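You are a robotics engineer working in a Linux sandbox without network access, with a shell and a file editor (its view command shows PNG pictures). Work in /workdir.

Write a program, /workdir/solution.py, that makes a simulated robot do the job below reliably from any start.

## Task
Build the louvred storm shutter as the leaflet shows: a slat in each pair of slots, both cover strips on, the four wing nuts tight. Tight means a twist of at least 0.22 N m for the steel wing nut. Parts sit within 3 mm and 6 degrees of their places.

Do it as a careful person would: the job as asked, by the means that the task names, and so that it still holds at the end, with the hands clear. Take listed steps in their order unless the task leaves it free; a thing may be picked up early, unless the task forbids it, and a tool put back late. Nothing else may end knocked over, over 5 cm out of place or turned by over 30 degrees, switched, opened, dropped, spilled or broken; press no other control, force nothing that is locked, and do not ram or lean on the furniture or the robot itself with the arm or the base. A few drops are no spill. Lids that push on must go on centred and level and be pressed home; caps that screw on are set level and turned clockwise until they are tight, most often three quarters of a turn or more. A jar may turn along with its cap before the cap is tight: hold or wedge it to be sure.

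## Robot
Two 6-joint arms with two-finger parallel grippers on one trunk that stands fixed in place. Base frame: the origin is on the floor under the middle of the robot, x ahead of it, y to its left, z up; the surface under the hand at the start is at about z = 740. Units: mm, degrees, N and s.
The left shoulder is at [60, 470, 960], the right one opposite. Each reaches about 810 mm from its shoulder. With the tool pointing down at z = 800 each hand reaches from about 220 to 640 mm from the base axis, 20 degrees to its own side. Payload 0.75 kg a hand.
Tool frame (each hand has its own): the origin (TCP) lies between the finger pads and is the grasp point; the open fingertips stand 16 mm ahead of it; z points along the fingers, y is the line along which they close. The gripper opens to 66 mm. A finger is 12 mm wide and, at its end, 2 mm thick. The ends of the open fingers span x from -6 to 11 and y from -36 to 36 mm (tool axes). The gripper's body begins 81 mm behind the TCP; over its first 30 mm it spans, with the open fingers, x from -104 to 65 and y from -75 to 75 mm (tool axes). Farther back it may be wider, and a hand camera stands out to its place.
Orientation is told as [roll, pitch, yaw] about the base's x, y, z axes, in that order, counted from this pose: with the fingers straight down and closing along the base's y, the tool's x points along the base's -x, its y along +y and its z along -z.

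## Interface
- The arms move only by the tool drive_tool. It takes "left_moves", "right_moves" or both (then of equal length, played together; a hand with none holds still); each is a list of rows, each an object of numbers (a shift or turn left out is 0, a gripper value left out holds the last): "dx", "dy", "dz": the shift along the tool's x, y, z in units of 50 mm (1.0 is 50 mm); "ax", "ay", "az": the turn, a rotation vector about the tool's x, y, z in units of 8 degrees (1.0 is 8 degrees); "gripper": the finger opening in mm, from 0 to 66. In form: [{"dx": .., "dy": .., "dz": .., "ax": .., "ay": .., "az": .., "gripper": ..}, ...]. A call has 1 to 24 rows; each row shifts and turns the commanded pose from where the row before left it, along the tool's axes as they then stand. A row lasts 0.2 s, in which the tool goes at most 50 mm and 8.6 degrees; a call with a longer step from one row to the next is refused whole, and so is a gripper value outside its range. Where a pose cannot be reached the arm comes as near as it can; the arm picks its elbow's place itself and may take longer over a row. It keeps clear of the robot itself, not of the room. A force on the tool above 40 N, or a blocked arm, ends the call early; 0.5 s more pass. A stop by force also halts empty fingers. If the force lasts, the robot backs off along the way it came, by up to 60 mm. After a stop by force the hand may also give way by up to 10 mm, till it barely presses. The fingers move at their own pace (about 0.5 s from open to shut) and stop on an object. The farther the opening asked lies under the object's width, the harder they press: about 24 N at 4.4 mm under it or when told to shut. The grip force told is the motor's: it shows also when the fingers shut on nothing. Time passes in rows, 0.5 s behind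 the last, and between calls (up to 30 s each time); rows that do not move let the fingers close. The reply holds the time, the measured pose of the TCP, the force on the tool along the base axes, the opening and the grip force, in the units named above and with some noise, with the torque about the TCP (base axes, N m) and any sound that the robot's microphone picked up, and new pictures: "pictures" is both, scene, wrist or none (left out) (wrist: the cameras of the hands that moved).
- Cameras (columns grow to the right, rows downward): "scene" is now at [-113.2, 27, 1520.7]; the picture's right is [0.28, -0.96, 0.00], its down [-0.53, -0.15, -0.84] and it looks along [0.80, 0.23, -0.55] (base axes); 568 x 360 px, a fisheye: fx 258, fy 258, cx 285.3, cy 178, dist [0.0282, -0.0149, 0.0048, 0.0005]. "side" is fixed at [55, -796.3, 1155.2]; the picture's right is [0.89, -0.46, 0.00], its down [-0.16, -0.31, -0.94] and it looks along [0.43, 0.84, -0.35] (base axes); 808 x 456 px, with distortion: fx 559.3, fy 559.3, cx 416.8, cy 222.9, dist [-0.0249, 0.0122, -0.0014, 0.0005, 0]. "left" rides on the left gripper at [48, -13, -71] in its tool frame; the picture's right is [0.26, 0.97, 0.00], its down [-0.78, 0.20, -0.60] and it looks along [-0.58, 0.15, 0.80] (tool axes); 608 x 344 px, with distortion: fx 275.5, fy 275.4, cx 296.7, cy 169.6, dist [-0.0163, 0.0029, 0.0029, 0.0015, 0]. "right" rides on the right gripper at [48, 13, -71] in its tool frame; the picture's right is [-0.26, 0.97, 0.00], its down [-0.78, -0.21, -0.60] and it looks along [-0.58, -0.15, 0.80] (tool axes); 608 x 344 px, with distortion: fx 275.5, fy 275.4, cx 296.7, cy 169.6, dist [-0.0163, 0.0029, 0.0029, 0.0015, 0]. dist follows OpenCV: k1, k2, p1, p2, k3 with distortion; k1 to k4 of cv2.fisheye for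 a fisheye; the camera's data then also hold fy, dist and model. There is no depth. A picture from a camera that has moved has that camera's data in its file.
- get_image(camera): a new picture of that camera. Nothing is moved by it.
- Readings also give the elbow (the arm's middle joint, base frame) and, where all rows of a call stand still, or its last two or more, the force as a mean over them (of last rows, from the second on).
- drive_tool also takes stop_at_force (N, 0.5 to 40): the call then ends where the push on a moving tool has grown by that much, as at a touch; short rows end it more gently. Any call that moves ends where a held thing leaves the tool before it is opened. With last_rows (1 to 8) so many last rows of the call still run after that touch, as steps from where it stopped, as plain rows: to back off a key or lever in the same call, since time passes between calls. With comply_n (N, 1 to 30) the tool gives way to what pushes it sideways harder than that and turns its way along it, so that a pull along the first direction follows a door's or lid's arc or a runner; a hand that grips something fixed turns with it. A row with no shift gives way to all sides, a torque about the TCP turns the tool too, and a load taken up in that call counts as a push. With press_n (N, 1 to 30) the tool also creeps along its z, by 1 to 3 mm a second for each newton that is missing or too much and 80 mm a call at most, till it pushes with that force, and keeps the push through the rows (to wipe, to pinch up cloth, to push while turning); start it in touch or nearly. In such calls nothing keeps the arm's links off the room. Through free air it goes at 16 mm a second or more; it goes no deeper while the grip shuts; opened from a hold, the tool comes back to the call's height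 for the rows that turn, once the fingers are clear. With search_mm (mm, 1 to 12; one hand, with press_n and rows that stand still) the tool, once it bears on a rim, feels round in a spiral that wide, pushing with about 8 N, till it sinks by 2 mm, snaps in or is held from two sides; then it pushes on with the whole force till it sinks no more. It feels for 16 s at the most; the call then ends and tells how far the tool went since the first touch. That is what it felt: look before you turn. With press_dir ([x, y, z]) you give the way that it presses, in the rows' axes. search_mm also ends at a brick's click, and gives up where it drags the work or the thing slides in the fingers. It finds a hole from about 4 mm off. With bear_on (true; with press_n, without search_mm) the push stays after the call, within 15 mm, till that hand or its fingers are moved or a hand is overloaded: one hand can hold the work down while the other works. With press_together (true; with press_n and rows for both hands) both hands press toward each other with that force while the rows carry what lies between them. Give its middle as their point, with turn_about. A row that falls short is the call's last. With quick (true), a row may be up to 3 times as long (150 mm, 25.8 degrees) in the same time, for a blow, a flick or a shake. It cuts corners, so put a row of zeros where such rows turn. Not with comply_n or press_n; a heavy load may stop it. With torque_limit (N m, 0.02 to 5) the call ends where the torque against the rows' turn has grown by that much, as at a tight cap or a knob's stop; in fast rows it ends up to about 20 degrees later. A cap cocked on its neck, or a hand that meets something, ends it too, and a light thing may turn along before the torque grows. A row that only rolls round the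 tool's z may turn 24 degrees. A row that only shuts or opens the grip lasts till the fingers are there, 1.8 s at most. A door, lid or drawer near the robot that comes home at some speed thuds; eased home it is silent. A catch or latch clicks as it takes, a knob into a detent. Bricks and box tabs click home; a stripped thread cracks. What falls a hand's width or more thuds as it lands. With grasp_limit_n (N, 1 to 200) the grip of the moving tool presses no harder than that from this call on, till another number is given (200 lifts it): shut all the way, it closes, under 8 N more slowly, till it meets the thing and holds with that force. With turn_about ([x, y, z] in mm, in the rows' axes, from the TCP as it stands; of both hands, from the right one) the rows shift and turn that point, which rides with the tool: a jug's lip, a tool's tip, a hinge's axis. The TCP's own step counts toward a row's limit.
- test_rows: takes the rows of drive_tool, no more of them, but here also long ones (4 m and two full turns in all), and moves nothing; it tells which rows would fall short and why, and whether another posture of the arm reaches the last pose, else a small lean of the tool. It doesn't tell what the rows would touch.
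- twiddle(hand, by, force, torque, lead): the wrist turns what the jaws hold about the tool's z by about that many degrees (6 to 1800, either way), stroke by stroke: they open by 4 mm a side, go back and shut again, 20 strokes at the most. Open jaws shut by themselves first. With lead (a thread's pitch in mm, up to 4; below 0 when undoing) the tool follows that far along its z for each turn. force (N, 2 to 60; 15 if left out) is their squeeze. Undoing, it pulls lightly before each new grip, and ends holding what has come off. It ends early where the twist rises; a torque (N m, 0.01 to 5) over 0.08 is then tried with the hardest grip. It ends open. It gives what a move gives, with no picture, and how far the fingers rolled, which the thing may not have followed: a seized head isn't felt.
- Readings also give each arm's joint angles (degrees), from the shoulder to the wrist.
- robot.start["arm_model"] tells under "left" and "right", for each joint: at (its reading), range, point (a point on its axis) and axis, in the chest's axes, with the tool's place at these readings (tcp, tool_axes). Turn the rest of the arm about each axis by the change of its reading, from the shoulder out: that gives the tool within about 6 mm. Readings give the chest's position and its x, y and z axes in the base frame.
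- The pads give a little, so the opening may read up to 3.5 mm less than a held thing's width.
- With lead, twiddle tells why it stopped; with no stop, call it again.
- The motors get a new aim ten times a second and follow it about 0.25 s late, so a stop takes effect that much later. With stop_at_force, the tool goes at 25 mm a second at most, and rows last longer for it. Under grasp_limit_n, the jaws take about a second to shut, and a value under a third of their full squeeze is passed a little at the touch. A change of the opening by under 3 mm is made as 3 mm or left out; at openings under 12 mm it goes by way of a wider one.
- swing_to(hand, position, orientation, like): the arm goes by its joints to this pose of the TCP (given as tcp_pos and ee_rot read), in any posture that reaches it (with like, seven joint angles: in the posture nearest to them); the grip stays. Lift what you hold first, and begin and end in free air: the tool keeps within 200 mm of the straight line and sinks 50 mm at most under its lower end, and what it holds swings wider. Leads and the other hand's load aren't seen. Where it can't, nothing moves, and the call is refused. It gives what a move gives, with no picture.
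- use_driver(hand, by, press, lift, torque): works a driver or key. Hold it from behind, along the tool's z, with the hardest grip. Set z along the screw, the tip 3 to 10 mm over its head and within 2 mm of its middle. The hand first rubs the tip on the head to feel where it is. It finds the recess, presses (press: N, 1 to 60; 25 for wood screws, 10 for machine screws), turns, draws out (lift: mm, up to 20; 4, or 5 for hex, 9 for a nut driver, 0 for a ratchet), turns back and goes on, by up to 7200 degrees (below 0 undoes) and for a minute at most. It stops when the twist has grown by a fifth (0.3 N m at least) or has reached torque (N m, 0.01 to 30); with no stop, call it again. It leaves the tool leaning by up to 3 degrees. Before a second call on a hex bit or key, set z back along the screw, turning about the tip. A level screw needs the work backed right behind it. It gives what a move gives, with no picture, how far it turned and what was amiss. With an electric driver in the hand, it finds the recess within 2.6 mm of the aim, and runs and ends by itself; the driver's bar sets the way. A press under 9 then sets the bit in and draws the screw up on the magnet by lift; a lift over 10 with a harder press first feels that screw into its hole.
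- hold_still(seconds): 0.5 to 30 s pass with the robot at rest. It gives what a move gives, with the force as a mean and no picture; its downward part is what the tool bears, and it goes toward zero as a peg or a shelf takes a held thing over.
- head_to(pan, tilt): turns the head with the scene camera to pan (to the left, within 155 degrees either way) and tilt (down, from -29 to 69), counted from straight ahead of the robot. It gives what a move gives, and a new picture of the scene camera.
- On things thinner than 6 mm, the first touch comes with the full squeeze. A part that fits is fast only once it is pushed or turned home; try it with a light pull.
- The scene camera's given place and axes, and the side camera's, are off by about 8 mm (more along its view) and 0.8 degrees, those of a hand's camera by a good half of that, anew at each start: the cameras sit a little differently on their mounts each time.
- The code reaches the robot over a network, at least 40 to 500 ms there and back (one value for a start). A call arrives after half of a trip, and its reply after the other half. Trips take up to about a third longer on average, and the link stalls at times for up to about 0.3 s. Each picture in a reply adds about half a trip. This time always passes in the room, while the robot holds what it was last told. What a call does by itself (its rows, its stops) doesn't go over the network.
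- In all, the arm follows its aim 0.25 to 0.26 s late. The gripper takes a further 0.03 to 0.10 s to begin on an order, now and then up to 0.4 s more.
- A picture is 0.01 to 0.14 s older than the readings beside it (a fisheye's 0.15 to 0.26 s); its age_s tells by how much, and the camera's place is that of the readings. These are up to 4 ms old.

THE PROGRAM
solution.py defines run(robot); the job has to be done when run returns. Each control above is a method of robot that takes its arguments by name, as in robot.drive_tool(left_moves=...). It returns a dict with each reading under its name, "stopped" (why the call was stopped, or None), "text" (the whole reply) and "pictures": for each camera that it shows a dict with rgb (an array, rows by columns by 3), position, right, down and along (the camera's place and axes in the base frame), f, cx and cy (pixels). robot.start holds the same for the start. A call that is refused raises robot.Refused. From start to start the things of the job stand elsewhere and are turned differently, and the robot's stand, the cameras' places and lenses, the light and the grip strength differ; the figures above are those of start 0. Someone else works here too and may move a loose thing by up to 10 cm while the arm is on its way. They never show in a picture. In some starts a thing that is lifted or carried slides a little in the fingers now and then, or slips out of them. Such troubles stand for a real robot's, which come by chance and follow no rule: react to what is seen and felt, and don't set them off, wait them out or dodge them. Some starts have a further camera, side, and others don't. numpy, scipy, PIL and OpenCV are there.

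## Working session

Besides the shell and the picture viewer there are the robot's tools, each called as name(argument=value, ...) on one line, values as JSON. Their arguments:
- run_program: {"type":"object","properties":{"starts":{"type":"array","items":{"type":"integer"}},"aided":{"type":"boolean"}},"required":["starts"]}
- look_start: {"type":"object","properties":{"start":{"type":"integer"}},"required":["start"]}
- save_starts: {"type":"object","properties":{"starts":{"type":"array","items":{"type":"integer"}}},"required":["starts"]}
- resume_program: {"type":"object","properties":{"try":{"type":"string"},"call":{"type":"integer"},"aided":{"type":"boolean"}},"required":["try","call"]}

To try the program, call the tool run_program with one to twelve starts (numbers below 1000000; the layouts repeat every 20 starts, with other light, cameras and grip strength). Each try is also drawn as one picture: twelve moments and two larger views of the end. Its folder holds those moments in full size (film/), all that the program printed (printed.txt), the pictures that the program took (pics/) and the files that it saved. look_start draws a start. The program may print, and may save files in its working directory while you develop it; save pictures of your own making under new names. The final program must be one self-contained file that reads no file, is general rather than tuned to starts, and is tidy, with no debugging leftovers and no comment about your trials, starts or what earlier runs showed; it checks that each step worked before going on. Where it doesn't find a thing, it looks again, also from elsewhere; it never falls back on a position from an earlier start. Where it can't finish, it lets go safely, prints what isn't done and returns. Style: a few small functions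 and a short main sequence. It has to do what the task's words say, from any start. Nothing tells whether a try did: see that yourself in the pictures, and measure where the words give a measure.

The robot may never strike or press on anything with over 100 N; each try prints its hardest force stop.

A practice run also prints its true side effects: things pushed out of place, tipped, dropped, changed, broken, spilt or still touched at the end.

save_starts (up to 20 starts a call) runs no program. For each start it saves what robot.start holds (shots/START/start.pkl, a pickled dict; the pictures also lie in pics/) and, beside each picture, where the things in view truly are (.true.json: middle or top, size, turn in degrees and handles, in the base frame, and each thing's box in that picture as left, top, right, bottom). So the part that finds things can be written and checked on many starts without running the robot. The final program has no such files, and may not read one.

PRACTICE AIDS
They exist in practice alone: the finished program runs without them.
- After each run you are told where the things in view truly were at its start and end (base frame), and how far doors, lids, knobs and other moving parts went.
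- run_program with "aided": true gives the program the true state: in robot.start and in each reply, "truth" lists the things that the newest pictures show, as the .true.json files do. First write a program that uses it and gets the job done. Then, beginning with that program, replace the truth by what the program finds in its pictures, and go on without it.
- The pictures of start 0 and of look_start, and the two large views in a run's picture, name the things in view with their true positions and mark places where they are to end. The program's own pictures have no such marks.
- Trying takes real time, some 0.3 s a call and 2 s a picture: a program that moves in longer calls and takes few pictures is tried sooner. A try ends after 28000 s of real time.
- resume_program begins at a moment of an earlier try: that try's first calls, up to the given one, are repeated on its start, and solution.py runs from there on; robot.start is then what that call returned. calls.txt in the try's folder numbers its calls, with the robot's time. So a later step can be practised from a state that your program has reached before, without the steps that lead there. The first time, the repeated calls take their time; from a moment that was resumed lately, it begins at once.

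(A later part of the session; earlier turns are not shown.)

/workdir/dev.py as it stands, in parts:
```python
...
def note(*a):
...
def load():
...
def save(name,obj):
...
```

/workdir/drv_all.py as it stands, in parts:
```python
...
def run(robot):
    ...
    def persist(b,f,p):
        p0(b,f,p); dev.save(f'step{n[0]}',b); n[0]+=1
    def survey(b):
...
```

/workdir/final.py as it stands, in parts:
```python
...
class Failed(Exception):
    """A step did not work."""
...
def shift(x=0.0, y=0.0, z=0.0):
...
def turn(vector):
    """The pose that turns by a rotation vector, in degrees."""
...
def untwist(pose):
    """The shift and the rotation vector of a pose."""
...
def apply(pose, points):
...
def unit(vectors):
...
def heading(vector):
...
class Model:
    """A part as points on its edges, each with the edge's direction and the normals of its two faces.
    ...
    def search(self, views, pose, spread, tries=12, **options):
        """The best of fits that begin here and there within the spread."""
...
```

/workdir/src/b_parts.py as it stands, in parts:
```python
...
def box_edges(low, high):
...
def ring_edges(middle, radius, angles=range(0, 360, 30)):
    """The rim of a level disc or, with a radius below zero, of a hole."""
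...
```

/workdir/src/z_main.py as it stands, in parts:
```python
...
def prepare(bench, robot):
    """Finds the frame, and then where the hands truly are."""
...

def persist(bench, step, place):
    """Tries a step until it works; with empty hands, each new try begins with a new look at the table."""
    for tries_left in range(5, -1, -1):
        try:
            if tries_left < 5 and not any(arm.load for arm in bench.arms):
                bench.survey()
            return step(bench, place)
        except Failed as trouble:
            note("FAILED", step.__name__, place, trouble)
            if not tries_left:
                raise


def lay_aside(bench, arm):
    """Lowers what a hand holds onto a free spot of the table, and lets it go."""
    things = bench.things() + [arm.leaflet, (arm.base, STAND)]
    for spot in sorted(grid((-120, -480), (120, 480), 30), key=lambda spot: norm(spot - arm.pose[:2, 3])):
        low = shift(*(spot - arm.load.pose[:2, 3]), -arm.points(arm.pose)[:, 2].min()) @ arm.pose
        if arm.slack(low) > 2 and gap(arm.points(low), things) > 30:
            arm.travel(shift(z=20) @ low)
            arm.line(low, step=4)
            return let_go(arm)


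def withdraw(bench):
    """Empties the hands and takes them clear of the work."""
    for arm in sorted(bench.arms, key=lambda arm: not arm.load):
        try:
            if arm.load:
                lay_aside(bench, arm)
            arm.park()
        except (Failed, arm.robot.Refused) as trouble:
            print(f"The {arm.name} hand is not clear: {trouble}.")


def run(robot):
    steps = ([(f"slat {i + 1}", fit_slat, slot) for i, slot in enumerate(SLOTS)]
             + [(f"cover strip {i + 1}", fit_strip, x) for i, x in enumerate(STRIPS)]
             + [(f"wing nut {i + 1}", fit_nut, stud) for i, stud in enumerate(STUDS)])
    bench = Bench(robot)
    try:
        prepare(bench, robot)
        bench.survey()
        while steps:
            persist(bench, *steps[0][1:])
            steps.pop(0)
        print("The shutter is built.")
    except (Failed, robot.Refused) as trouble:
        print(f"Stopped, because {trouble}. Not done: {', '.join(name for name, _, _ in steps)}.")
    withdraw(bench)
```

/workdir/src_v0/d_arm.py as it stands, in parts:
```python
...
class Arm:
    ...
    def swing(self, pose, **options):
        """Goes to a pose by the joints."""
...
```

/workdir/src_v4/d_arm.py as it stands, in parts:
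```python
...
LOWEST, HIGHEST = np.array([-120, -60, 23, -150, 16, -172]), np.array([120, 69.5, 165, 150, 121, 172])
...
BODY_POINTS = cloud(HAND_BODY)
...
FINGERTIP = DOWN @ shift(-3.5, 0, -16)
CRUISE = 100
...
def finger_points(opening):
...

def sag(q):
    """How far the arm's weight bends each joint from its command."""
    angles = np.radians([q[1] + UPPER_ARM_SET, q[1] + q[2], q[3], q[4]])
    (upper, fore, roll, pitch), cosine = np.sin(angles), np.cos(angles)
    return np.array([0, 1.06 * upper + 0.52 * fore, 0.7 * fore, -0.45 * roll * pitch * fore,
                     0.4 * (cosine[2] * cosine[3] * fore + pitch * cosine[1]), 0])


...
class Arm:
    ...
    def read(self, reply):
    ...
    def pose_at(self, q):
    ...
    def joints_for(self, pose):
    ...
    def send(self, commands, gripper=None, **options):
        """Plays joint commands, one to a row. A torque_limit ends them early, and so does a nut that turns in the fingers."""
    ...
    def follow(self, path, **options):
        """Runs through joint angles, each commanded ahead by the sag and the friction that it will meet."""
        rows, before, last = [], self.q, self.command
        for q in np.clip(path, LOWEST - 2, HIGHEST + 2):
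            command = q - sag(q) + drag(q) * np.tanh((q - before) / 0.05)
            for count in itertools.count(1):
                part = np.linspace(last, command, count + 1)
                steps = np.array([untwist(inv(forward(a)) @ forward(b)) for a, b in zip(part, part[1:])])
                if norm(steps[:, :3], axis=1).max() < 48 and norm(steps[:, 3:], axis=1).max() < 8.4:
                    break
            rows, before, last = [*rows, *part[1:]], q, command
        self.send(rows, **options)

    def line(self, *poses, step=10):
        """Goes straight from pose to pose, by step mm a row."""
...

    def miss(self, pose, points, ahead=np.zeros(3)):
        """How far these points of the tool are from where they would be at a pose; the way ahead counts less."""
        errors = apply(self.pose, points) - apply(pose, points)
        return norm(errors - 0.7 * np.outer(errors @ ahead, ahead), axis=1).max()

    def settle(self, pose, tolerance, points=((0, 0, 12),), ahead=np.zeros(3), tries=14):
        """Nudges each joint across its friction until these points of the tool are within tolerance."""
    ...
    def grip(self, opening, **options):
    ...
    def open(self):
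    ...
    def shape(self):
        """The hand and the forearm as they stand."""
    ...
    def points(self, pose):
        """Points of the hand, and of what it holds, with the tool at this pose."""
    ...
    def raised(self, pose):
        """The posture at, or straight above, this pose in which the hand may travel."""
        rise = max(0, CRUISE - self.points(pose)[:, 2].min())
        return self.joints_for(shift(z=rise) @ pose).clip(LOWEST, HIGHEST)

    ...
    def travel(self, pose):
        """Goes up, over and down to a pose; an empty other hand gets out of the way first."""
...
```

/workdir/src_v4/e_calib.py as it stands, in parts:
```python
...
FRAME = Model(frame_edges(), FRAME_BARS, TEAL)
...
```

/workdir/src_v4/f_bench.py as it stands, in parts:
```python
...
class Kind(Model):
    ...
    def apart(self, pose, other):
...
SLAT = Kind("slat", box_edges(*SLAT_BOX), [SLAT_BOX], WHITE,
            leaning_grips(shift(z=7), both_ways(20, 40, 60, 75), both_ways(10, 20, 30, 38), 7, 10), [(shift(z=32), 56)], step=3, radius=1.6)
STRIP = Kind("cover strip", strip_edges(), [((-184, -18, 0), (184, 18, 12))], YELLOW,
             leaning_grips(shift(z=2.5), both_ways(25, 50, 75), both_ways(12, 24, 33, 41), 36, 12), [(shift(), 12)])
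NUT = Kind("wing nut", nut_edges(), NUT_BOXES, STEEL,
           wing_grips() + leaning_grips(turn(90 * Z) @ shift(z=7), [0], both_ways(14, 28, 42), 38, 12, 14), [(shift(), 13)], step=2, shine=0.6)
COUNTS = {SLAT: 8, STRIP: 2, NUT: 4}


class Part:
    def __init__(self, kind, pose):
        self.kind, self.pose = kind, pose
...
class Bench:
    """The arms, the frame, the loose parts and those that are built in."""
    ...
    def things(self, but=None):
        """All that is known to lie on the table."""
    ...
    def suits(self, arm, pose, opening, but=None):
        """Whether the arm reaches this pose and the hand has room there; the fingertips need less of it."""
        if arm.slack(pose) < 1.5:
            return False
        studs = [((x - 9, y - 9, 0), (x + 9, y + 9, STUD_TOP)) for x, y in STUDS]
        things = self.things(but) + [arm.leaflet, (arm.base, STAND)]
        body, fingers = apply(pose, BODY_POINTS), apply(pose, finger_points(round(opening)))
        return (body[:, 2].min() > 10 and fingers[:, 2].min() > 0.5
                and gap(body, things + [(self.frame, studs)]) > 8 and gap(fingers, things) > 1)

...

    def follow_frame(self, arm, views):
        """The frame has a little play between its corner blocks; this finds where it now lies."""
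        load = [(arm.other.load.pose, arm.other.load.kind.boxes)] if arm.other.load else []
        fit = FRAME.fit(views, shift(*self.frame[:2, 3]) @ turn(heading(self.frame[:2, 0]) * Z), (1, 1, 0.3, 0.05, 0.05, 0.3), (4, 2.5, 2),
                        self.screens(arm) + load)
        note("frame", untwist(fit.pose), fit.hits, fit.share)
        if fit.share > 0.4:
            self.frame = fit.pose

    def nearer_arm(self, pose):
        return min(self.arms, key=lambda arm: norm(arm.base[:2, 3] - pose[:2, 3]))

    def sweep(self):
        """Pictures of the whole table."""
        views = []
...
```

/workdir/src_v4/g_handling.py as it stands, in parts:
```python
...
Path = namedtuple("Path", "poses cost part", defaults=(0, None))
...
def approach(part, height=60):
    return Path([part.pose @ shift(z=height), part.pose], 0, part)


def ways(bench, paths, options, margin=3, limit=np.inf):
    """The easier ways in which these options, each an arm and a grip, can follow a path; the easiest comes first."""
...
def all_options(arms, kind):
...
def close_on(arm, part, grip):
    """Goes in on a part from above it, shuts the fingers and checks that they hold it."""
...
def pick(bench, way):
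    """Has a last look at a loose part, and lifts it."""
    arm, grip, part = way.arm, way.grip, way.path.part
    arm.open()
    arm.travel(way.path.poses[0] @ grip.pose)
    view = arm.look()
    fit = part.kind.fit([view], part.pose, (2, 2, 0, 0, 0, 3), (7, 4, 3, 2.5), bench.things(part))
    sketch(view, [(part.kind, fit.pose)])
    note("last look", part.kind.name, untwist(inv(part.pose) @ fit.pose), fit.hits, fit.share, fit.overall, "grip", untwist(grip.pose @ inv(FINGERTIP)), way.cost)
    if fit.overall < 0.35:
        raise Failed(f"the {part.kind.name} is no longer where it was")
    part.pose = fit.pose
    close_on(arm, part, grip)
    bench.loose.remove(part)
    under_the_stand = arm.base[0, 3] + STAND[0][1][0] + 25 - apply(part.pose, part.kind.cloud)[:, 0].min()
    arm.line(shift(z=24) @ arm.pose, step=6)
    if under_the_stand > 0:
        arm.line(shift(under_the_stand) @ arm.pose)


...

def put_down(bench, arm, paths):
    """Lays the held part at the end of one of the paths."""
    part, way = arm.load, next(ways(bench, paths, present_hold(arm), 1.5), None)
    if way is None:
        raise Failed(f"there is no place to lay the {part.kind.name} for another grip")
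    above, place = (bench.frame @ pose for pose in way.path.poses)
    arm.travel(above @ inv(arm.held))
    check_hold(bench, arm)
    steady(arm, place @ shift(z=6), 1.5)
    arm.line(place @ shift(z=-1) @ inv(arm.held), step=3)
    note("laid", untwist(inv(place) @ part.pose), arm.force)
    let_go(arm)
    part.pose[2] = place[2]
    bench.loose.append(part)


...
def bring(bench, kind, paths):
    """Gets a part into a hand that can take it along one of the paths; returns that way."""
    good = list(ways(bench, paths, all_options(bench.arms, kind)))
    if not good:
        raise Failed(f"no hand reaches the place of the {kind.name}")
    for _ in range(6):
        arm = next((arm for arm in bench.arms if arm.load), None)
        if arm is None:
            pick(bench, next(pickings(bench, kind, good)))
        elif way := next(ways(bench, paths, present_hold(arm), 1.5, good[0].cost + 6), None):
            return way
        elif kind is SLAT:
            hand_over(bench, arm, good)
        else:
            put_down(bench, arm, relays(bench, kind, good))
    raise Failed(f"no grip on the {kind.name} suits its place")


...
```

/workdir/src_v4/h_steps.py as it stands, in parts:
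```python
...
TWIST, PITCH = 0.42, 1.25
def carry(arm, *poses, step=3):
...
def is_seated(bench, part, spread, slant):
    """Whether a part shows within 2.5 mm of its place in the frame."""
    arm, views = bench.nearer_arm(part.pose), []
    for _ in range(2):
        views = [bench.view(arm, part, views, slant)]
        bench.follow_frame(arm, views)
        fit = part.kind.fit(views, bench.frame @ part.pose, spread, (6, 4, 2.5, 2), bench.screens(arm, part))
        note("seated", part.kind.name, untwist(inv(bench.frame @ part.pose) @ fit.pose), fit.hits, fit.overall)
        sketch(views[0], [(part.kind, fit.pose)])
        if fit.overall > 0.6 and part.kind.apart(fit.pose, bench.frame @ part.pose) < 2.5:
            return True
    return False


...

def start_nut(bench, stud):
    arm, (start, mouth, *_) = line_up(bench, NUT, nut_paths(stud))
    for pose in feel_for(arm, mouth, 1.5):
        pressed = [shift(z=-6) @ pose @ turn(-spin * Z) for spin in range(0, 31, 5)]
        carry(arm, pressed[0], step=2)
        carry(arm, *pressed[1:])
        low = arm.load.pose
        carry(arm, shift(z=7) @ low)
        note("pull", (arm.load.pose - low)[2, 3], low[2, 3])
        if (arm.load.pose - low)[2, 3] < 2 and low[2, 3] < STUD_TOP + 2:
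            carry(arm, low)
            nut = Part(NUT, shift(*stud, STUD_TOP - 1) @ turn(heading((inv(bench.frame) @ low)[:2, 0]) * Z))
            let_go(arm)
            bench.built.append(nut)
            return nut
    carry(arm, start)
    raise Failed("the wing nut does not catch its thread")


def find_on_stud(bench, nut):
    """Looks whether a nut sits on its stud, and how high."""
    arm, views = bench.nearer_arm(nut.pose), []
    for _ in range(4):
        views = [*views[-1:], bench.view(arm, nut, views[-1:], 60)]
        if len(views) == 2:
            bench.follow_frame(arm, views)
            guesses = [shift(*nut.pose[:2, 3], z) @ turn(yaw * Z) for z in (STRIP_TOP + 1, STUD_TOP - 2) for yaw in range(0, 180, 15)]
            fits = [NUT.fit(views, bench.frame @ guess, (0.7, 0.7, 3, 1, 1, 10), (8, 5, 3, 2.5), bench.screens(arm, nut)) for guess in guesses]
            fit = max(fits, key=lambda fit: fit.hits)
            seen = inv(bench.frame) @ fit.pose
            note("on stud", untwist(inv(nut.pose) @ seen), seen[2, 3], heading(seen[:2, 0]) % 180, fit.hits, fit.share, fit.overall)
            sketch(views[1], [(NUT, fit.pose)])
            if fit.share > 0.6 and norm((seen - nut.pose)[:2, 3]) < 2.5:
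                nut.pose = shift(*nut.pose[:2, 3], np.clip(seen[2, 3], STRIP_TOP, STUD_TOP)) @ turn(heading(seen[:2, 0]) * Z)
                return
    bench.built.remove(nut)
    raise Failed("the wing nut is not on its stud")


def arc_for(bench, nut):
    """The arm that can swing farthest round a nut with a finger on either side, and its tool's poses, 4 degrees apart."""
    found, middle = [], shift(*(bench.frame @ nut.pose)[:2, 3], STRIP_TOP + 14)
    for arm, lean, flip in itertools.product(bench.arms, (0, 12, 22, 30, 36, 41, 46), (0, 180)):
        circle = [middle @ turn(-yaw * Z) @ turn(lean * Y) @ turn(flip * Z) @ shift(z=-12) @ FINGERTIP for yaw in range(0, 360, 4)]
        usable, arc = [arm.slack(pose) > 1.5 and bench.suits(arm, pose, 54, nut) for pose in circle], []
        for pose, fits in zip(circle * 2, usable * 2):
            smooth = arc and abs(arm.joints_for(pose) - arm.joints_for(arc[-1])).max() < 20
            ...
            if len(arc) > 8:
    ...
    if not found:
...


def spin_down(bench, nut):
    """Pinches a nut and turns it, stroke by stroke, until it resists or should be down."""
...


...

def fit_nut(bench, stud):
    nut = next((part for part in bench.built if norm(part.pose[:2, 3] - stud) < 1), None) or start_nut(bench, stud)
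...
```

```bash
cd /workdir; cat t30.py; for s in 26 33 38 37 39; do echo == $s; grep -v -E "swing|  tw|checkpoint|hold |carry" runs/034_start$s/log.txt | awk -F'[][]' '$2>1000' | cut -c1-170 | tail -42; done
```

```text
from t22 import *
dev.LOG[0]=open('/dev/null','w')
def bench2(st):
    b,F=bench_for(st); s=pickle.load(open(f'shots/{st}/start.pkl','rb')); p=s['pictures']['scene']; v=View(p,told_pose(p))
    L=find_leaflet(v,shift(F[0],F[1],740))
    for a in b.arms: a.leaflet=L
    return b,F,L
if __name__=='__main__':
  for st in map(int,sys.argv[1:]):
    b,F,L=bench2(st); out=[]
    b.loose=[p for p in b.loose if p.kind is NUT]
    for p in b.loose:
        w=next(ways(b,[approach(p)],all_options(b.arms,NUT)),None)
        sl=max(min(a.slack(P@g.pose) for P in approach(p).poses) for a,g in all_options(b.arms,NUT))
        out.append(f"({p.pose[0,3]+F[0]:.0f},{p.pose[1,3]+F[1]:.0f},{heading(p.pose[:2,0]):.0f}) "+(f'{w.arm.name[0]}{w.cost:.0f}' if w else f'NOPICK slack {sl:.0f}'))
    print(st,F[:2],L is not BEHIND_THE_FRAME,untwist(L[0])[[0,1,5]].round(),' '.join(out),flush=True)
== 26
[1438] grip wing nut right [ 1.33 -0.57  2.43  0.21  0.35 -0.09] 2.4 31.4 [ 0.   0.9 -0.8]
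[1451] last look wing nut [ 0.13 -1.25  0.   -0.   -0.   -0.1 ] 70 0.97 0.99 grip [-17.   0.   3.   0.  -0. 180.] 0.71
[1454] down [-0.42  0.8   0.6   0.04 -0.26  0.03] [-1.1  0.2  0.4]
[1457] grip wing nut right [-0.05  0.45  0.33  0.13 -0.06 -0.08] 2.4 30.7 [ 3.7 -1.5 -0.4]
[1469] frame [-1.88 -0.67 -0.14 -0.   -0.    0.23] 263 0.38
[1475] mouth None True [-0.44 -0.18 -0.61  0.04  0.14 -0.1 ]
[1478] pull 3.49 62.91
[1479] mouth None True [ 0.33  0.14 -0.7   0.23  0.02 -0.2 ]
[1482] pull -0.07 62.95
[1493] frame [ 0.23 -0.08 -0.05  0.01  0.    0.23] 173 0.0
[1493] on stud [-0.72 -0.06 -0.01  0.14 -0.18  0.42] 62.49 10.56 166 0.95 0.95
[1493] arc left 70 [ 0.  0. -1.]
[1503] STOP drive_tool stopped in row 24 (left hand): the held thing left the tool; the commanded pose is now the measured one
[1568] STOP drive_tool stopped in row 13 (left hand): the torque grew by the amount asked; the commanded pose is now the measured one
[1578] frame [ 0.25 -0.73  0.1   0.    0.   -0.07] 231 0.0
[1578] on stud [ 0.23 -0.05 -7.12  0.09  0.22  0.42] 55.37 10.98 159 0.93 0.94
[1578] wing left 20 [-17.   0.   3.   0.   0.  -0.] 3.5 0.59
[1584] down [ 0.62  1.21  1.84 -0.48  0.27 -0.42] [-1.1  1.3  0.4]
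[1591] grip wing nut left [-0.37 -0.59 -1.    0.21 -0.08 -0.12] 2.4 31.6 [ 0.8 -1.1 -0.2]
[1606] last look wing nut [ 0.1  -0.23  0.   -0.   -0.    0.95] 48 0.48 0.56 grip [-14.43   0.     5.69   0.   -35.    -0.  ] 4.08
[1613] down [-0.42 -0.93 -0.85  0.26 -0.03 -0.15] [-0.7 -0.6  1.9]
[1620] grip wing nut right [ 1.22 -0.33 -0.02  0.18  0.27 -0.2 ] 0.0 22.2 [-3.4  0.6  0.8]
[1622] FAILED fit_nut (-108, -120) the fingers miss the wing nut
[1687] found [0, 0, 1]
[1691] last look wing nut [ 1.24 -0.24  0.   -0.    0.   -0.2 ] 28 0.43 0.44 grip [ -14.43    0.      5.69   54.13   -0.   -171.67] 4.18
[1695] down [-0.39 -0.66 -0.75  0.01 -0.23 -0.5 ] [-3.9  0.1  1.7]
[1697] grip wing nut right [ 0.35  0.54  0.11 -0.07 -0.01 -0.27] 0.0 23.6 [-0.6  0.2  0.4]
[1699] FAILED fit_nut (-108, -120) the fingers miss the wing nut
[1763] found [0, 0, 0]
[1763] FAILED fit_nut (-108, -120) no wing nut is within reach
[1825] found [0, 0, 1]
[1825] FAILED fit_nut (-108, -120) no wing nut is within reach
[1887] found [0, 0, 1]
[1892] last look wing nut [ 1.37  0.27 -0.   -0.    0.    0.22] 44 0.4 0.52 grip [  0.     0.    10.35  32.85  32.85 -85.58] 19.07
[1895] down [-1.27 -1.5  -0.68 -0.06 -0.21  0.35] [-4.3 -0.4  2.5]
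[1902] grip wing nut right [-4.12 -0.28  1.5   0.05 -0.21  0.35] 24.0 30.1 [-0.7 -0.5  1.5]
[1904] FAILED fit_nut (-108, -120) the fingers miss the wing nut
[1968] found [0, 0, 1]
[1973] last look wing nut [ 0.95 -0.61  0.    0.    0.   -0.45] 32 0.41 0.46 grip [ -14.43    0.      5.69   54.13   -0.   -171.67] 4.49
[1977] down [ 2.18  0.45 -2.43  0.01 -0.19  0.02] [-2.7  0.   0.7]
[1982] grip wing nut right [-0.61 -0.14  0.49 -0.01 -0.1  -0.09] 0.0 24.7 [-2.1  0.1 -0.4]
[1984] FAILED fit_nut (-108, -120) the fingers miss the wing nut
== 33
[1336] SHORT left : [150.1, 203.0, 1079.0]
right_tcp_pos: [286.5, -551.4, 11
[1336] FAILED fit_nut (-108, 120) the left arm is stopped: it cannot go on
[1400] found [0, 0, 2]
[1405] last look wing nut [-0.68  0.29 -0.   -0.    0.   -0.05] 73 0.85 0.92 grip [-16.63   0.     3.5    0.    -7.    -0.  ] 1.47
[1415] down [ 0.75 -1.5  -1.24  0.46  0.32 -0.13] [-2.   5.4  3.5]
[1422] grip wing nut left [-0.67 -1.15 -1.09  0.13 -0.15 -0.02] 2.3 32.6 [-0.5  0.9  6.8]
[1435] frame [ 0.47 -0.93 -0.11 -0.01 -0.01  0.28] 61 0.12
[1437] mouth None True [ 0.07  0.43  0.22  0.05 -0.07 -0.1 ]
[1440] pull 0.19 62.7
[1451] frame [-0.54  1.01 -0.   -0.   -0.    0.05] 107 0.24
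[1451] on stud [ -1.23  -1.22  -0.16  -1.34  -0.16 178.76] 62.34 79.11 159 0.88 0.89
[1451] arc left 70 [ 0.  0. -1.]
[1509] STOP drive_tool stopped in row 4 (left hand): the torque grew by the amount asked; the commanded pose is now the measured one
[1521] frame [ 0.72 -0.53 -0.02  0.    0.    0.02] 208 0.4
[1521] on stud [ 0.15 -0.26 -7.13  0.32 -0.09  9.88] 55.22 88.99 168 0.91 0.95
[1521] wing left 20 [ 17.   0.   3.   0.  -0. 180.] 3.5 0.37
[1528] down [ 0.08  0.31 -0.03  0.09 -0.01 -0.23] [ 0.5 -0.1  0.5]
[1529] grip wing nut left [ 0.08  0.31 -0.03  0.09 -0.01 -0.23] 2.3 32.8 [ 0.6 -0.6  6.6]
[1541] last look wing nut [ 0.38 -0.33  0.   -0.   -0.    1.73] 77 0.89 0.94 grip [  17.35    0.     10.21   21.94   -0.   -178.66] 16.59
[1545] down [ 6.76 -1.92 -8.14  0.04  0.75 -0.02] [-2.1 -0.8  6.8]
[1546] FAILED fit_nut (-108, -120) the fingers miss the wing nut
[1611] found [0, 0, 1]
[1615] last look wing nut [ 0.98 -0.66  0.   -0.   -0.    1.62] 72 0.85 0.92 grip [  17.35    0.     10.21   21.94   -0.   -178.66] 16.44
[1624] down [  5.7   -1.7  -10.06   0.03   0.83   0.45] [-0.6  0.4  7.7]
[1625] FAILED fit_nut (-108, -120) the fingers miss the wing nut
[1689] found [0, 0, 1]
[1693] last look wing nut [-0.14 -0.28  0.   -0.   -0.    1.98] 78 0.87 0.93 grip [  17.35    0.     10.21   21.94   -0.   -178.66] 16.81
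[1699] down [ 6.18 -0.02 -9.54 -0.51  0.82  0.19] [-1.2  0.9  6.7]
[1700] FAILED fit_nut (-108, -120) the fingers miss the wing nut
[1764] found [0, 0, 1]
[1768] last look wing nut [ 0.65 -0.49  0.   -0.   -0.    2.51] 76 0.86 0.93 grip [  17.35    0.     10.21   21.94   -0.   -178.66] 16.4
[1772] down [ 6.61  0.09 -8.83 -0.49  0.84  0.07] [-2.3  0.5  7.8]
[1773] FAILED fit_nut (-108, -120) the fingers miss the wing nut
[1837] found [0, 0, 1]
[1841] last look wing nut [ 0.03 -0.32  0.   -0.   -0.    0.88] 72 0.85 0.92 grip [  17.35    0.     10.21   21.94   -0.   -178.66] 16.88
[1848] down [ 7.1   1.42 -7.57 -0.48  0.74  0.07] [-2.4 -0.1  5. ]
[1849] FAILED fit_nut (-108, -120) the fingers miss the wing nut
[1913] found [0, 0, 1]
[1917] last look wing nut [ 0.29 -0.59 -0.   -0.   -0.    1.81] 78 0.87 0.93 grip [  17.35    0.     10.21   21.94   -0.   -178.66] 16.58
[1920] down [ 6.85  0.79 -7.47 -0.13  0.74  0.33] [-3.2 -1.4  5.8]
[1921] FAILED fit_nut (-108, -120) the fingers miss the wing nut
== 38
[1202] mouth 240 False [ 0.75 -1.18  0.22 -0.26 -0.18  0.04]
[1205] pull 5.16 60.15
[1206] mouth 60 True [ 0.6  -0.01  0.11  0.08 -0.11 -0.24]
[1209] pull 6.62 60.17
[1221] mouth 180 True [ 0.43 -0.15  0.42 -0.05  0.    0.11]
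[1224] pull 8.25 61.09
[1229] mouth 300 True [ 0.37 -0.14 -0.08 -0.09 -0.1   0.18]
[1232] pull 1.53 57.3
[1244] frame [ 2.44 -0.51 -0.36 -0.02  0.    0.2 ] 160 0.25
[1244] on stud [   0.24    0.     -6.19   -0.27   -0.2  -128.44] 56.31 151.76 107 0.59 0.59
[1249] frame [ 2.64 -0.56 -0.32 -0.02 -0.    0.01] 185 0.31
[1249] on stud [   0.3     0.15   -5.73   -0.1    -0.2  -127.73] 56.77 152.47 110 0.58 0.66
[1252] frame [ 1.98 -0.27 -0.    0.01 -0.   -0.08] 175 0.24
[1252] on stud [   0.15   -0.28    0.53    0.03    0.2  -163.11] 63.03 117.1 93 0.37 0.53
[1252] FAILED fit_nut (108, -120) the wing nut is not on its stud
[1314] found [0, 0, 3]
[1318] last look wing nut [ 0.53 -0.49  0.    0.    0.    0.03] 62 0.72 0.87 grip [-16.18   0.     4.01   0.   -14.    -0.  ] 2.03
[1322] down [ 2.33 -1.5   1.68  0.09  0.45 -0.22] [-0.9 -0.1  3. ]
[1328] grip wing nut right [-0.42  0.09 -0.04 -0.01 -0.1   0.05] 2.6 29.5 [-3.5 -0.8  0. ]
[1344] frame [ 3.31 -1.25  0.08 -0.   -0.    0.19] 85 0.2
[1355] mouth None True [-0.25 -0.12 -0.87  0.15  0.08 -0.27]
[1358] pull 2.17 59.35
[1365] mouth None True [-0.13 -0.32 -0.51 -0.05  0.02 -0.01]
[1368] pull 4.44 60.87
[1375] mouth 0 True [ 0.53  0.25  0.33  0.21 -0.18  0.05]
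[1378] pull 4.96 61.05
[1381] mouth 120 True [ 0.38 -0.12 -0.87  0.24 -0.04 -0.24]
[1384] pull 4.62 59.66
[1391] mouth 240 True [ 0.07 -0.1   0.01 -0.14  0.04  0.17]
[1394] pull 5.81 59.63
[1397] mouth 60 True [-0.43 -0.13 -0.78 -0.05  0.15  0.36]
[1400] pull 6.39 59.48
[1407] mouth 180 True [-0.13 -0.07 -0.03 -0.04  0.1  -0.01]
[1410] pull 6.02 59.87
[1412] mouth 300 True [ 0.15 -0.02  0.32  0.13 -0.06  0.13]
[1415] pull 5.47 60.19
[1416] FAILED fit_nut (108, -120) the wing nut does not catch its thread
[1440] frame [ 3.48 -0.19 -0.17  0.02 -0.01 -0.  ] 218 0.14
[1440] FAILED fit_nut (108, -120) there is no place to lay the wing nut for another grip
[1440] FAILED fit_nut (108, -120) there is no place to lay the wing nut for another grip
[1440] FAILED fit_nut (108, -120) there is no place to lay the wing nut for another grip
[1440] FAILED fit_nut (108, -120) there is no place to lay the wing nut for another grip
== 37
[1101] mouth None False [-0.04  0.32 -3.03  0.25  0.17  0.07]
[1104] pull 0.12 62.87
[1115] frame [-0.11 -0.11  0.21 -0.01 -0.   -0.13] 90 0.24
[1115] on stud [-1.7   0.1   0.04  0.02 -0.42  0.25] 62.54 40.2 160 0.9 0.92
[1115] arc right 34 [-0.19  0.46 -0.87]
[1124] STOP drive_tool stopped in row 3 (right hand): the held thing left the tool; the commanded pose is now the measured one
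[1160] STOP drive_tool stopped in row 2 (right hand): the held thing left the tool; the commanded pose is now the measured one
[1188] STOP drive_tool stopped in row 6 (right hand): the held thing left the tool; the commanded pose is now the measured one
[1206] STOP drive_tool stopped in row 8 (right hand): the torque grew by the amount asked; the commanded pose is now the measured one
[1216] frame [ 2.38 -0.79 -0.01  0.01  0.01 -0.07] 218 0.58
[1216] on stud [-0.75  0.26 -5.44 -0.18 -0.49 24.38] 57.1 64.58 104 0.59 0.62
[1219] frame [ 2.54 -0.79 -0.    0.01  0.   -0.14] 213 0.53
[1219] on stud [-0.71 -0.01 -1.92 -0.09 -0.51 33.47] 60.63 73.66 110 0.62 0.64
[1219] arc right 34 [-0.19  0.46 -0.87]
[1252] STOP drive_tool stopped in row 14 (right hand): the torque grew by the amount asked; the commanded pose is now the measured one
[1263] frame [ 2.71  0.26 -0.11 -0.01  0.    0.06] 216 0.2
[1263] on stud [  0.09   0.96  -5.42  -0.19  -0.19 -18.43] 55.21 55.24 127 0.68 0.71
[1263] wing right 20 [-16.18   0.     4.01   0.   -14.    -0.  ] 3.5 2.66
[1268] down [ 2.52  0.06  1.65  0.1   0.01 -0.27] [-0.4 -0.4  0. ]
[1274] grip wing nut right [ 0.58 -0.21  0.18  0.33 -0.09 -0.17] 2.9 33.4 [-4.8 -3.7  1.9]
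[1302] last look wing nut [ 0.21 -0.12  0.    0.    0.   -0.45] 61 0.96 0.98 grip [16.63  0.    3.5   0.    7.    0.  ] 1.31
[1307] down [-1.31 -0.77 -1.43  0.21 -0.18 -0.24] [0.  0.1 1.7]
[1310] grip wing nut right [ 0.41 -0.59  0.19  0.08  0.02 -0.04] 2.4 33.6 [-0.2  0.7 -0.6]
[1323] laid [ 1.82 -0.05 -0.65 -0.42 -0.37 -0.06] [-1.  -2.6  2.6]
[1329] last look wing nut [-0.73 -0.11  0.   -0.   -0.   -0.18] 72 0.85 0.91 grip [-17.   0.   3.   0.   0.  -0.] 0.32
[1333] down [-2.02  0.89 -0.24 -0.15 -0.39 -0.07] [ 0.4 -1.   1.7]
[1336] grip wing nut left [-0.57  0.44  0.02  0.25 -0.46 -0.58] 2.4 32.8 [ 0.4 -1.2 -0.4]
[1350] frame [ 1.03 -0.39  0.07  0.01 -0.    0.05] 180 0.36
[1361] mouth None True [ 0.01  0.29 -0.18  0.   -0.11  0.24]
[1364] pull 2.02 62.8
[1369] mouth None True [ 0.13 -0.43  0.29 -0.19 -0.    0.13]
[1372] pull 6.21 61.43
[1377] mouth 0 True [ 0.25 -0.23  0.19 -0.09 -0.01  0.03]
[1379] STOP drive_tool stopped in row 12 (left hand): the force on the tool passed its limit at 40 N (the readings are from after the stop); the commanded pose is now the
[1379] SHORT left m after the stop); the commanded pose is now the measured one
[1379] FAILED fit_nut (-108, 120) the left arm is stopped: stopped in row 12 (left hand): the force on the tool passed its limit at 40 N (the readings are from after the 
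[1396] frame [ 1.94  0.43  0.09  0.01 -0.   -0.02] 163 0.33
[1396] FAILED fit_nut (-108, 120) there is no place to lay the wing nut for another grip
[1396] FAILED fit_nut (-108, 120) there is no place to lay the wing nut for another grip
[1396] FAILED fit_nut (-108, 120) there is no place to lay the wing nut for another grip
[1396] FAILED fit_nut (-108, 120) there is no place to lay the wing nut for another grip
[1396] FAILED fit_nut (-108, 120) there is no place to lay the wing nut for another grip
== 39
[1005] frame [ 1.11  0.77  0.04 -0.05 -0.04  0.19] 537 0.81
[1010] mouth None True [ 0.01 -0.29 -0.83 -0.22 -0.14 -0.07]
[1025] in [ 0.85 -2.92 10.94 -0.15  3.31  0.5 ]
[1026] FAILED fit_strip -108 the cover strip does not go onto its studs
[1036] frame [ 0.11  1.26  0.22 -0.01 -0.01  0.07] 312 0.68
[1051] mouth None False [-0.38 -0.8  -0.42 -0.17 -0.01 -0.07]
[1060] in [-0.31 -0.31 -0.98 -0.01 -0.14 -0.38]
[1066] frame [-3.22  0.53  0.07 -0.01 -0.01  0.07] 202 0.75
[1066] seated cover strip [ 1.86 -3.28  3.45  0.65 -0.77 -0.13] 231 0.85
[1069] frame [-3.22 -0.09  0.12 -0.01  0.    0.12] 41 0.0
[1069] seated cover strip [-0.41 -2.58 -1.56  0.93  0.54  0.06] 238 1.0
[1069] NOT SEATED
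[1079] frame [-3.3  -0.11  0.1  -0.03  0.01  0.2 ] 147 0.16
[1079] seated cover strip [-0.75 -0.97  0.02  0.31  0.24 -0.03] 129 0.39
[1083] frame [-3.24  0.44 -0.    0.   -0.   -0.02] 136 0.32
[1083] seated cover strip [ 0.39 -2.92  1.32  0.28 -0.42 -0.03] 243 0.99
[1083] NOT SEATED
[1095] frame [-5.53  0.63  0.07 -0.01 -0.    0.02] 224 0.82
[1095] seated cover strip [ 2.32 -4.7   3.05  0.43 -0.58 -0.08] 221 0.82
[1099] frame [-5.38  0.72  0.2  -0.01 -0.   -0.03] 192 0.12
[1099] seated cover strip [-1.22 -2.62  2.94  0.94 -0.17 -0.2 ] 253 0.92
[1099] NOT SEATED
[1107] FAILED fit_strip -108 the cover strip does not sit in its place
[1171] found [0, 0, 4]
[1171] FAILED fit_strip -108 no cover strip is within reach
[1234] found [0, 0, 4]
[1234] FAILED fit_strip -108 no cover strip is within reach
[1297] found [0, 0, 4]
[1297] FAILED fit_strip -108 no cover strip is within reach
[1360] found [0, 0, 4]
[1360] FAILED fit_strip -108 no cover strip is within reach
```

```bash
cd /workdir; grep -l -E "DROP|slipped out" runs/*/log.txt | while read f; do echo "$f: $(grep -E 'DROP|slipped out' $f | cut -c1-80 | head -4 | tr '\n' ';')"; done; ls runs | sed 's/_start/ /' | awk '{a[$1]=a[$1]" "$2} END{for(k in a) print k":"a[k]}' | sort | tr '\n' ' '; for s in 20 34; do cat runs/034_start$s/printed.txt | tail -3; done; ls runs/034_start34 | grep -v sk | tr '\n' ' '
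```

```text
runs/022_start18/log.txt: [320] DROP wing nut right [ 94.   111.97  86.54];[320] FAILED nut0 the wing nut has slipped out of the fingers;    raise Failed(f"the {name} has slipped out of the fingers");core.Failed: the wing nut has slipped out of the fingers;
runs/024_start0/log.txt: [280] DROP slat left [ 12.77 330.93 144.14];[280] FAILED fit_slat 54 the slat has slipped out of the fingers;
runs/024_start5/log.txt: [1034] DROP wing nut right [ -37.57 -409.47  117.54];[1034] FAILED fit_nut (108, -120) the wing nut has slipped out of the fingers;
runs/034_start20/log.txt: [752] DROP cover strip right [ -22.42 -251.88  117.31];[752] FAILED fit_strip 108 the cover strip has slipped out of the fingers;[921] DROP cover strip right [ -36.74 -320.06   85.66];[921] FAILED fit_strip -108 the cover strip has slipped out of the fingers;
runs/034_start34/log.txt: [1352] DROP wing nut right [ -60.29 -470.99   99.82];[1352] FAILED fit_nut (108, -120) the wing nut has slipped out of the fingers;[1468] DROP wing nut right [-22.35 -64.63 187.59];[1468] FAILED fit_nut (108, -120) the wing nut has slipped out of the fingers;
002: 19 003: 4 004: 4 005: 0 4 006: 4 007: 4 008: 4 009: 4 010: 4 011: 0 18 2 4 012: 4 013: 0 18 2 4 014: 18 015: 18 016: 0 2 4 017: 18 018: 0 18 2 4 019: 0 18 2 4 020: 0 18 2 4 021: 4 022: 0 12 18 2 023: 18 024: 0 1 10 11 2 3 4 5 6 7 8 9 025: 2 026: 2 027: 2 028: 2 029: 2 030: 2 031: 2 032: 2 033: 2 034: 20 22 26 27 32 33 34 35 36 37 38 39 The shutter is built.
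Stopped, because no wing nut is within reach. Not done: wing nut 3, wing nut 4.
calls.txt film film.png log.txt pics presurvey0.pkl presurvey1.pkl presurvey10.pkl presurvey11.pkl presurvey12.pkl presurvey2.pkl presurvey3.pkl presurvey4.pkl presurvey5.pkl presurvey6.pkl presurvey7.pkl presurvey8.pkl presurvey9.pkl printed.txt solution.py step0.pkl step1.pkl step10.pkl step11.pkl step2.pkl step3.pkl step4.pkl step5.pkl step6.pkl step7.pkl step8.pkl step9.pkl survey0.pkl survey1.pkl survey10.pkl survey11.pkl survey12.pkl survey2.pkl survey3.pkl survey4.pkl survey5.pkl survey6.pkl survey7.pkl survey8.pkl survey9.pkl trace.txt 
```

```bash
cd /workdir; cat > edit1.py <<'EOF'
import re
def sub(f,a,b):
    s=open(f).read(); assert s.count(a)==1,(f,a,s.count(a)); open(f,'w').write(s.replace(a,b))
D,E,F,G,H,Zm='src/d_arm.py','src/e_calib.py','src/f_bench.py','src/g_handling.py','src/h_steps.py','src/z_main.py'
# out of reach
sub(D,'''def sag(q):''','''def allowed(q, beyond=0):
    """A posture within the joints' limits; an elbow that is too straight bends so that the hand keeps its height and lean."""
    return np.clip(q + max(0, LOWEST[2] - beyond - q[2]) * np.array([0, -0.5, 1, 0, -0.5, 0]), LOWEST - beyond, HIGHEST + beyond)


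def sag(q):''')
sub(D,'''        for q in np.clip(path, LOWEST - 2, HIGHEST + 2):''','''        for q in (allowed(q, 2) for q in path):''')
sub(D,'''        rise = max(0, CRUISE - self.points(pose)[:, 2].min())
        return self.joints_for(shift(z=rise) @ pose).clip(LOWEST, HIGHEST)''','''        q = allowed(self.joints_for(shift(z=max(0, CRUISE - self.points(pose)[:, 2].min())) @ pose))
        while self.points(self.pose_at(q))[:, 2].min() < CRUISE - 1 and q[1] > LOWEST[1]:
            q[1] -= 0.5
        return q''')
sub(D,'''    def miss(self, pose''','''    def nudge(self, by):
        """Shifts the command, so that the hand pushes or pulls a little more."""
        self.send([self.joints_for(shift(*by) @ self.pose_at(self.command))])

    def miss(self, pose''')
# frame tracking
sub(F,'''COUNTS = {SLAT: 8, STRIP: 2, NUT: 4}
''','''COUNTS = {SLAT: 8, STRIP: 2, NUT: 4}
COVER_BOXES = [((x - 18, -184, FRAME_TOP), (x + 18, 184, STRIP_TOP)) for x in STRIPS]
COVERS = Model(sum([box_edges(*box) for box in COVER_BOXES] + [ring_edges(np.r_[stud, STUD_TOP], 4) for stud in STUDS], []),
               COVER_BOXES + FRAME_BARS, YELLOW, shine=0.5)
''')
s=open(F).read(); a=s.index('    def follow_frame'); b=s.index('    def nearer_arm')
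s=s[:a]+'''    def follow_frame(self, arm, views):
        """The frame has a little play between its corner blocks; this finds where it now lies, by its cover strips once both are on."""
        covered = sum(part.kind is STRIP for part in self.built) == 2
        parts = [Part(part.kind, self.frame @ part.pose) for part in self.built if not (covered and part.kind is STRIP)]
        parts += self.loose + [arm.other.load] * bool(arm.other.load)
        screens = [(part.pose, np.add(part.kind.boxes, [[-3], [3]]) if part.kind is STRIP else part.kind.boxes) for part in parts]
        model, reaches = (COVERS, (8, 5, 3, 2)) if covered else (FRAME, (4, 2.5, 2))
        level = shift(*self.frame[:2, 3]) @ turn(heading(self.frame[:2, 0]) * Z)
        fit = model.fit(views, level, (1, 1, 0.3, 0.05, 0.05, 0.3), reaches, screens + arm.other.shape())
        note("frame", covered, untwist(fit.pose), fit.hits, fit.share, fit.overall)
        if (fit.overall if covered else fit.share) > 0.4:
            self.frame = fit.pose

'''+s[b:]
open(F,'w').write(s)
sub(F,'''        body, fingers = apply(pose, BODY_POINTS), apply(pose, finger_points(round(opening)))
        return (body[:, 2].min() > 10 and fingers[:, 2].min() > 0.5
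                and gap(body, things + [(self.frame, studs)]) > 8 and gap(fingers, things) > 1)''','''        points = finger_points(round(opening))
        body, fingers, roots = apply(pose, BODY_POINTS), apply(pose, points), apply(pose, points[points[:, 2] < -12])
        return (body[:, 2].min() > 10 and fingers[:, 2].min() > 0.5 and gap(fingers, things) > 1
                and gap(body, things + [(self.frame, studs)]) > 8 and gap(roots, things) > 6)''')
# picking
sub(G,'''    return Path([part.pose @ shift(z=height), part.pose], 0, part)''','''    return Path([part.pose @ shift(z=z) for z in (height, 15, 0)], 0, part)''')
sub(G,'''    """Has a last look at a loose part, and lifts it."""''','''    """Has a last look at a loose part, and lifts it if it lies much as was thought."""''')
sub(G,'''    fit = part.kind.fit([view], part.pose, (2, 2, 0, 0, 0, 3), (7, 4, 3, 2.5), bench.things(part))''',
 '''    fit = part.kind.search([view], part.pose, (2, 2, 0, 0, 0, 2000 / part.kind.length), 20, reaches=(7, 4, 3, 2.5), screens=bench.things(part))''')
sub(G,'''    part.pose = fit.pose
    close_on(arm, part, grip)''','''    moved, part.pose = part.kind.apart(part.pose, fit.pose), fit.pose
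    if moved > 6:
        return
    close_on(arm, part, grip)''')
sub(G,'''    if way is None:
        raise Failed(f"there is no place to lay the {part.kind.name} for another grip")
    above, place = (bench''','''    if way is None:
        lay_aside(bench, arm)
        raise Failed(f"there is no place to lay the {part.kind.name} for another grip")
    above, _, place = (bench''')
sub(G,'''    for _ in range(6):
        arm = next((arm for arm in bench.arms if arm.load), None)''','''    for _ in range(9):
        arm = next((arm for arm in bench.arms if arm.load), None)''')
s=open(Zm).read(); a=s.index('def lay_aside'); b=s.index('def withdraw'); lay=s[a:b]; open(Zm,'w').write(s[:a]+s[b:])
sub(G,'def put_down(',lay+'def put_down(')
# steps
sub(H,'''    """Whether a part shows within 2.5 mm of its place in the frame."""''','''    """Whether a part shows at its place in the frame."""''')
sub(H,'''        bench.follow_frame(arm, views)
        fit = part.kind.fit(views, bench.frame @ part.pose, spread''','''        if part.kind is SLAT:
            bench.follow_frame(arm, views)
        fit = part.kind.fit(views, bench.frame @ part.pose, spread''')
sub(H,'''bench.frame @ part.pose) < 2.5:''','''bench.frame @ part.pose) < (2.5 if part.kind is SLAT else 5):''')
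sub(H,'''def start_nut(bench, stud):''','''def is_caught(arm):
    """Pulls lightly on a nut, and tells whether its thread holds it down."""
    low = arm.pose[2, 3]
    for _ in range(15):
        arm.nudge(2 * Z)
        note("  pull", arm.pose[2, 3] - low, arm.force)
        if arm.force[2] < -5.5 or arm.pose[2, 3] > low + 4:
            break
    return arm.force[2] < -5.5


def start_nut(bench, stud):''')
sub(H,'''        carry(arm, shift(z=7) @ low)
        note("pull", (arm.load.pose - low)[2, 3], low[2, 3])
        if (arm.load.pose - low)[2, 3] < 2 and low[2, 3] < STUD_TOP + 2:
            carry(arm, low)''','''        note("low", (inv(bench.frame) @ low)[:3, 3])
        if is_caught(arm):
            carry(arm, low)''')
sub(H,'''            return nut
    carry(arm, start)''','''            return nut
        carry(arm, shift(z=7) @ low)
    carry(arm, start)''')
sub(H,'''    arm, views = bench.nearer_arm(nut.pose), []
    for _ in range(4):''','''    arm, views, best = bench.nearer_arm(nut.pose), [], 0
    for _ in range(4):''')
sub(H,'(0.7, 0.7, 3, 1, 1, 10)','(1.2, 1.2, 3, 1, 1, 10)')
sub(H,'''            seen = inv(bench.frame) @ fit.pose
''','''            seen, best = inv(bench.frame) @ fit.pose, max(best, fit.share)
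''')
sub(H,'''norm((seen - nut.pose)[:2, 3]) < 2.5:''','''norm((seen - nut.pose)[:2, 3]) < 3:''')
sub(H,'''    bench.built.remove(nut)
    raise Failed("the wing nut is not on its stud")''','''    if best < 0.45:
        bench.built.remove(nut)
    raise Failed("the wing nut does not show on its stud")''')
sub(H,'STRIP_TOP + 14)','STRIP_TOP + 18)')
s=open(H).read(); a=s.index('def spin_down'); b=s.index('def fit_nut')
s=s[:a]+'''def swing(arm, postures):
    """Swings the pinched nut along an arc; tells how far it got, and whether the nut resists there.
    Between its wing tips a nut can wedge the fingers for a moment, so such a stop must come twice."""
    step = 0
    for _ in range(2):
        arm.follow([*postures[step + 2:-1:2], postures[-1]], torque_limit=0.2)
        resists, step = "torque" in (arm.reply["stopped"] or ""), norm(postures - arm.q, axis=1).argmin()
        note("  swing", step, resists, untwist(inv(arm.pose_at(postures[step])) @ arm.pose), arm.opening, arm.grip_force, arm.torque, arm.force)
        if not resists or arm.opening < 28:
            break
    return step, resists


def spin_down(bench, nut):
    """Pinches a nut and turns it, stroke by stroke, until it resists or should be down."""
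    arm, arc = arc_for(bench, nut)
    note("arc", arm.name, len(arc), arc[0][:3, 2])
    arm.grip(54)
    arm.travel(shift(z=30) @ arc[0])
    arm.settle(shift(z=30) @ arc[0], 2)
    arm.line(arc[0], step=5)
    postures, degrees = [arm.joints_for(pose) for pose in arc], 360 * ((nut.pose[2, 3] - STRIP_TOP) / PITCH + 1.5)
    while True:
        arm.settle(arc[0], 1.5, tries=4)
        arm.grip(0)
        step, resists = swing(arm, postures)
        arm.grip(54)
        degrees -= max(4 * step, 20)
        if resists or degrees < 0:
            break
        arm.follow([*postures[step:0:-2], postures[0]])
    arm.line(shift(z=30) @ arm.pose)


def wing_way(bench, nut):
    """The way in which a hand can grip a nut squarely by one wing and turn it on, if there is one."""
    square = [(arm, grip) for arm, grip in all_options(bench.arms, NUT) if grip.width < 4 and np.allclose(grip.hold, grip.pose)]
    paths = [Path([nut.pose @ shift(z=26), *(nut.pose @ turn(-angle * Z) for angle in range(0, end + 1, 3))], (60 - end) / 4, nut)
             for end in (60, 48, 36, 27, 18, 9)]
    return next(ways(bench, paths, square, 1.5), None)


def twist_home(bench, nut):
    """Turns a nut on by one wing in small steps and, once the wing prises the fingers apart, pushes it round harder and harder.
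    Tells whether it has come to the twist that is wanted."""
    way = wing_way(bench, nut)
    if way is None:
        return False
    arm, place, twists, lead = way.arm, bench.frame @ nut.pose, [0], 0
    above, pose, *arc = (bench.frame @ pose @ way.grip.pose for pose in way.path.poses)
    note("wing", arm.name, len(arc), untwist(way.grip.pose @ inv(FINGERTIP)), way.grip.width, way.cost)
    arm.travel(above)
    close_on(arm, Part(NUT, place), way.grip)
    arm.load, prised = None, arm.opening + 1.2
    while min(twists[-2:]) < TWIST and lead < 45 and norm(arm.force) < 26 and arm.opening > 1 and arm.miss(pose, [12 * Z]) < 10:
        if arc and arm.opening < prised:
            pose = arc.pop(0)
        else:
            lead += 2
        ahead = unit(np.cross((pose @ inv(FINGERTIP) - place)[:3, 3], Z))
        arm.follow([arm.joints_for(shift(*lead * ahead) @ pose)])
        twists.append(arm.torque + np.cross((arm.pose - place)[:3, 3] @ arm.base[:3, :3] / 1000, arm.force)[2])
        note("  tw", len(arc), lead, untwist(inv(pose) @ arm.pose), arm.opening, arm.grip_force, arm.torque, twists[-1], arm.force)
    arm.line(arm.pose)
    arm.grip(arm.opening + 12)
    arm.line(shift(z=30) @ arm.pose)
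    return min(twists[-2:]) >= TWIST


'''+s[b:]
open(H,'w').write(s)
s=open(Zm).read(); a=s.index('def persist'); b=s.index('def withdraw'); c=s.index('def run(')
s=s[:a]+'''def persist(bench, step, place):
    """Tries a step until it works, and tells whether it did; with empty hands, each new try begins with a new look at the table."""
    for tries in range(4):
        try:
            if tries and not any(arm.load for arm in bench.arms):
                bench.survey()
            step(bench, place)
            return True
        except Failed as trouble:
            note("FAILED", step.__name__, place, trouble)
            print(f"A try has failed: {trouble}.")
    return False


'''+s[b:c]+'''def run(robot):
    stages = [("slat", fit_slat, list(SLOTS)), ("cover strip", fit_strip, list(STRIPS)), ("wing nut", fit_nut, list(STUDS))]
    bench = Bench(robot)
    try:
        prepare(bench, robot)
        bench.survey()
        for name, step, places in stages:
            for place in places * 2:
                if place in places and persist(bench, step, place):
                    places.remove(place)
            if places:
                raise Failed(f"a {name} cannot be fitted")
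        print("The shutter is built.")
    except (Failed, robot.Refused) as trouble:
        print(f"Stopped, because {trouble}. Not done: " + ", ".join(f"the {name} at {place}" for name, _, places in stages for place in places))
    withdraw(bench)
'''
open(Zm,'w').write(s)
sub('drv_all.py',"p0(b,f,p); dev.save(f'step{n[0]}',b); n[0]+=1","ok=p0(b,f,p); dev.save(f'step{n[0]}',b); n[0]+=1; return ok")
EOF
python edit1.py; cat t34.py; cat t22.py
```

```text
from t30 import *
dev.LOG[0]=None
for st in map(int,sys.argv[1:]):
    b,F,L=bench2(st); b.loose=[]; t=time.time()
    b.built=[Part(SLAT,shift(0,s,23.3)@turn(45*X)) for s in SLOTS]+[Part(STRIP,shift(x,0,FRAME_TOP)@turn(90*Z)) for x in (108,-108)]
    for s in STUDS[:2]:
        n=Part(NUT,shift(*s,62.5)); b.built.append(n)
        arm,arc=arc_for(b,n)
        print('   ',st,F[:2],arm.name,len(arc),arc[0][:3,2],'slack',np.round([min(arm.slack(shift(z=z)@p) for p in arc) for z in (0,30)],1),f'{time.time()-t:.0f}s',flush=True)
# offline: which ways exist in each layout
import dev,pickle,sys,time,json,glob; c=dev.load(); from core import *
from truth import truth
def bench_for(st):
    class R: start=pickle.load(open(f'shots/{st}/start.pkl','rb'))
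    b=Bench(R); T=truth(st)
    F=[t for f in glob.glob(f'shots/{st}/pics/*.true.json') for t in json.load(open(f))['things'] if 'frame' in t['name']][0]['centre']
    for a in b.arms: a.base=shift(-F[0],-F[1],-740)@a.shoulder; a.q=a.rest_posture
    for n,p,yaw in T:
        k=SLAT if 'louvre' in n else STRIP if 'strip' in n else NUT if 'nut' in n else None
        if k: b.loose.append(Part(k,shift(p[0],p[1])@turn(yaw*Z)@k.rests[0][0]))
    return b,F
def plan(b,kind,paths):
    opts=all_options(b.arms,kind); src=[approach(p) for p in b.loose if p.kind is kind]
    pl=list(ways(b,paths,opts))
    if not pl: return 'NONE',None
    w=next(ways(b,src,options_of(pl)),None)
    if w:
        p=[x for x in pl if x.arm is w.arm and x.grip is w.grip][0]
        return f'{w.arm.name[0]}{p.cost:.0f}/{pl[0].arm.name[0]}{pl[0].cost:.0f}'+(f'r{p.path.cost}' if p.path.cost else ''),w.path.part
    w=next(ways(b,src,opts),None)
    if not w: return 'NOPICK',None
    return f'{w.arm.name[0]}{w.cost:.0f}>{pl[0].arm.name[0]}{pl[0].cost:.0f}'+(f'r{pl[0].path.cost}' if pl[0].path.cost else ''),w.path.part
if __name__=='__main__':
  for st in map(int,sys.argv[1:]):
    b,F=bench_for(st); out=[]; t=time.time()
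    for slot in SLOTS:
        seat = shift(0, slot, 23.3) @ turn(45 * X)
        s,p=plan(b,SLAT,slat_paths(seat)); out.append(s)
        if p: b.loose.remove(p)
        b.built.append(Part(SLAT,seat))
    for x in (108,-108):
        s,p=plan(b,STRIP,strip_paths(x)); out.append('| '+s)
        if p: b.loose.remove(p)
    print(st,F[:2],' '.join(out),f'{time.time()-t:.0f}s',flush=True)
```

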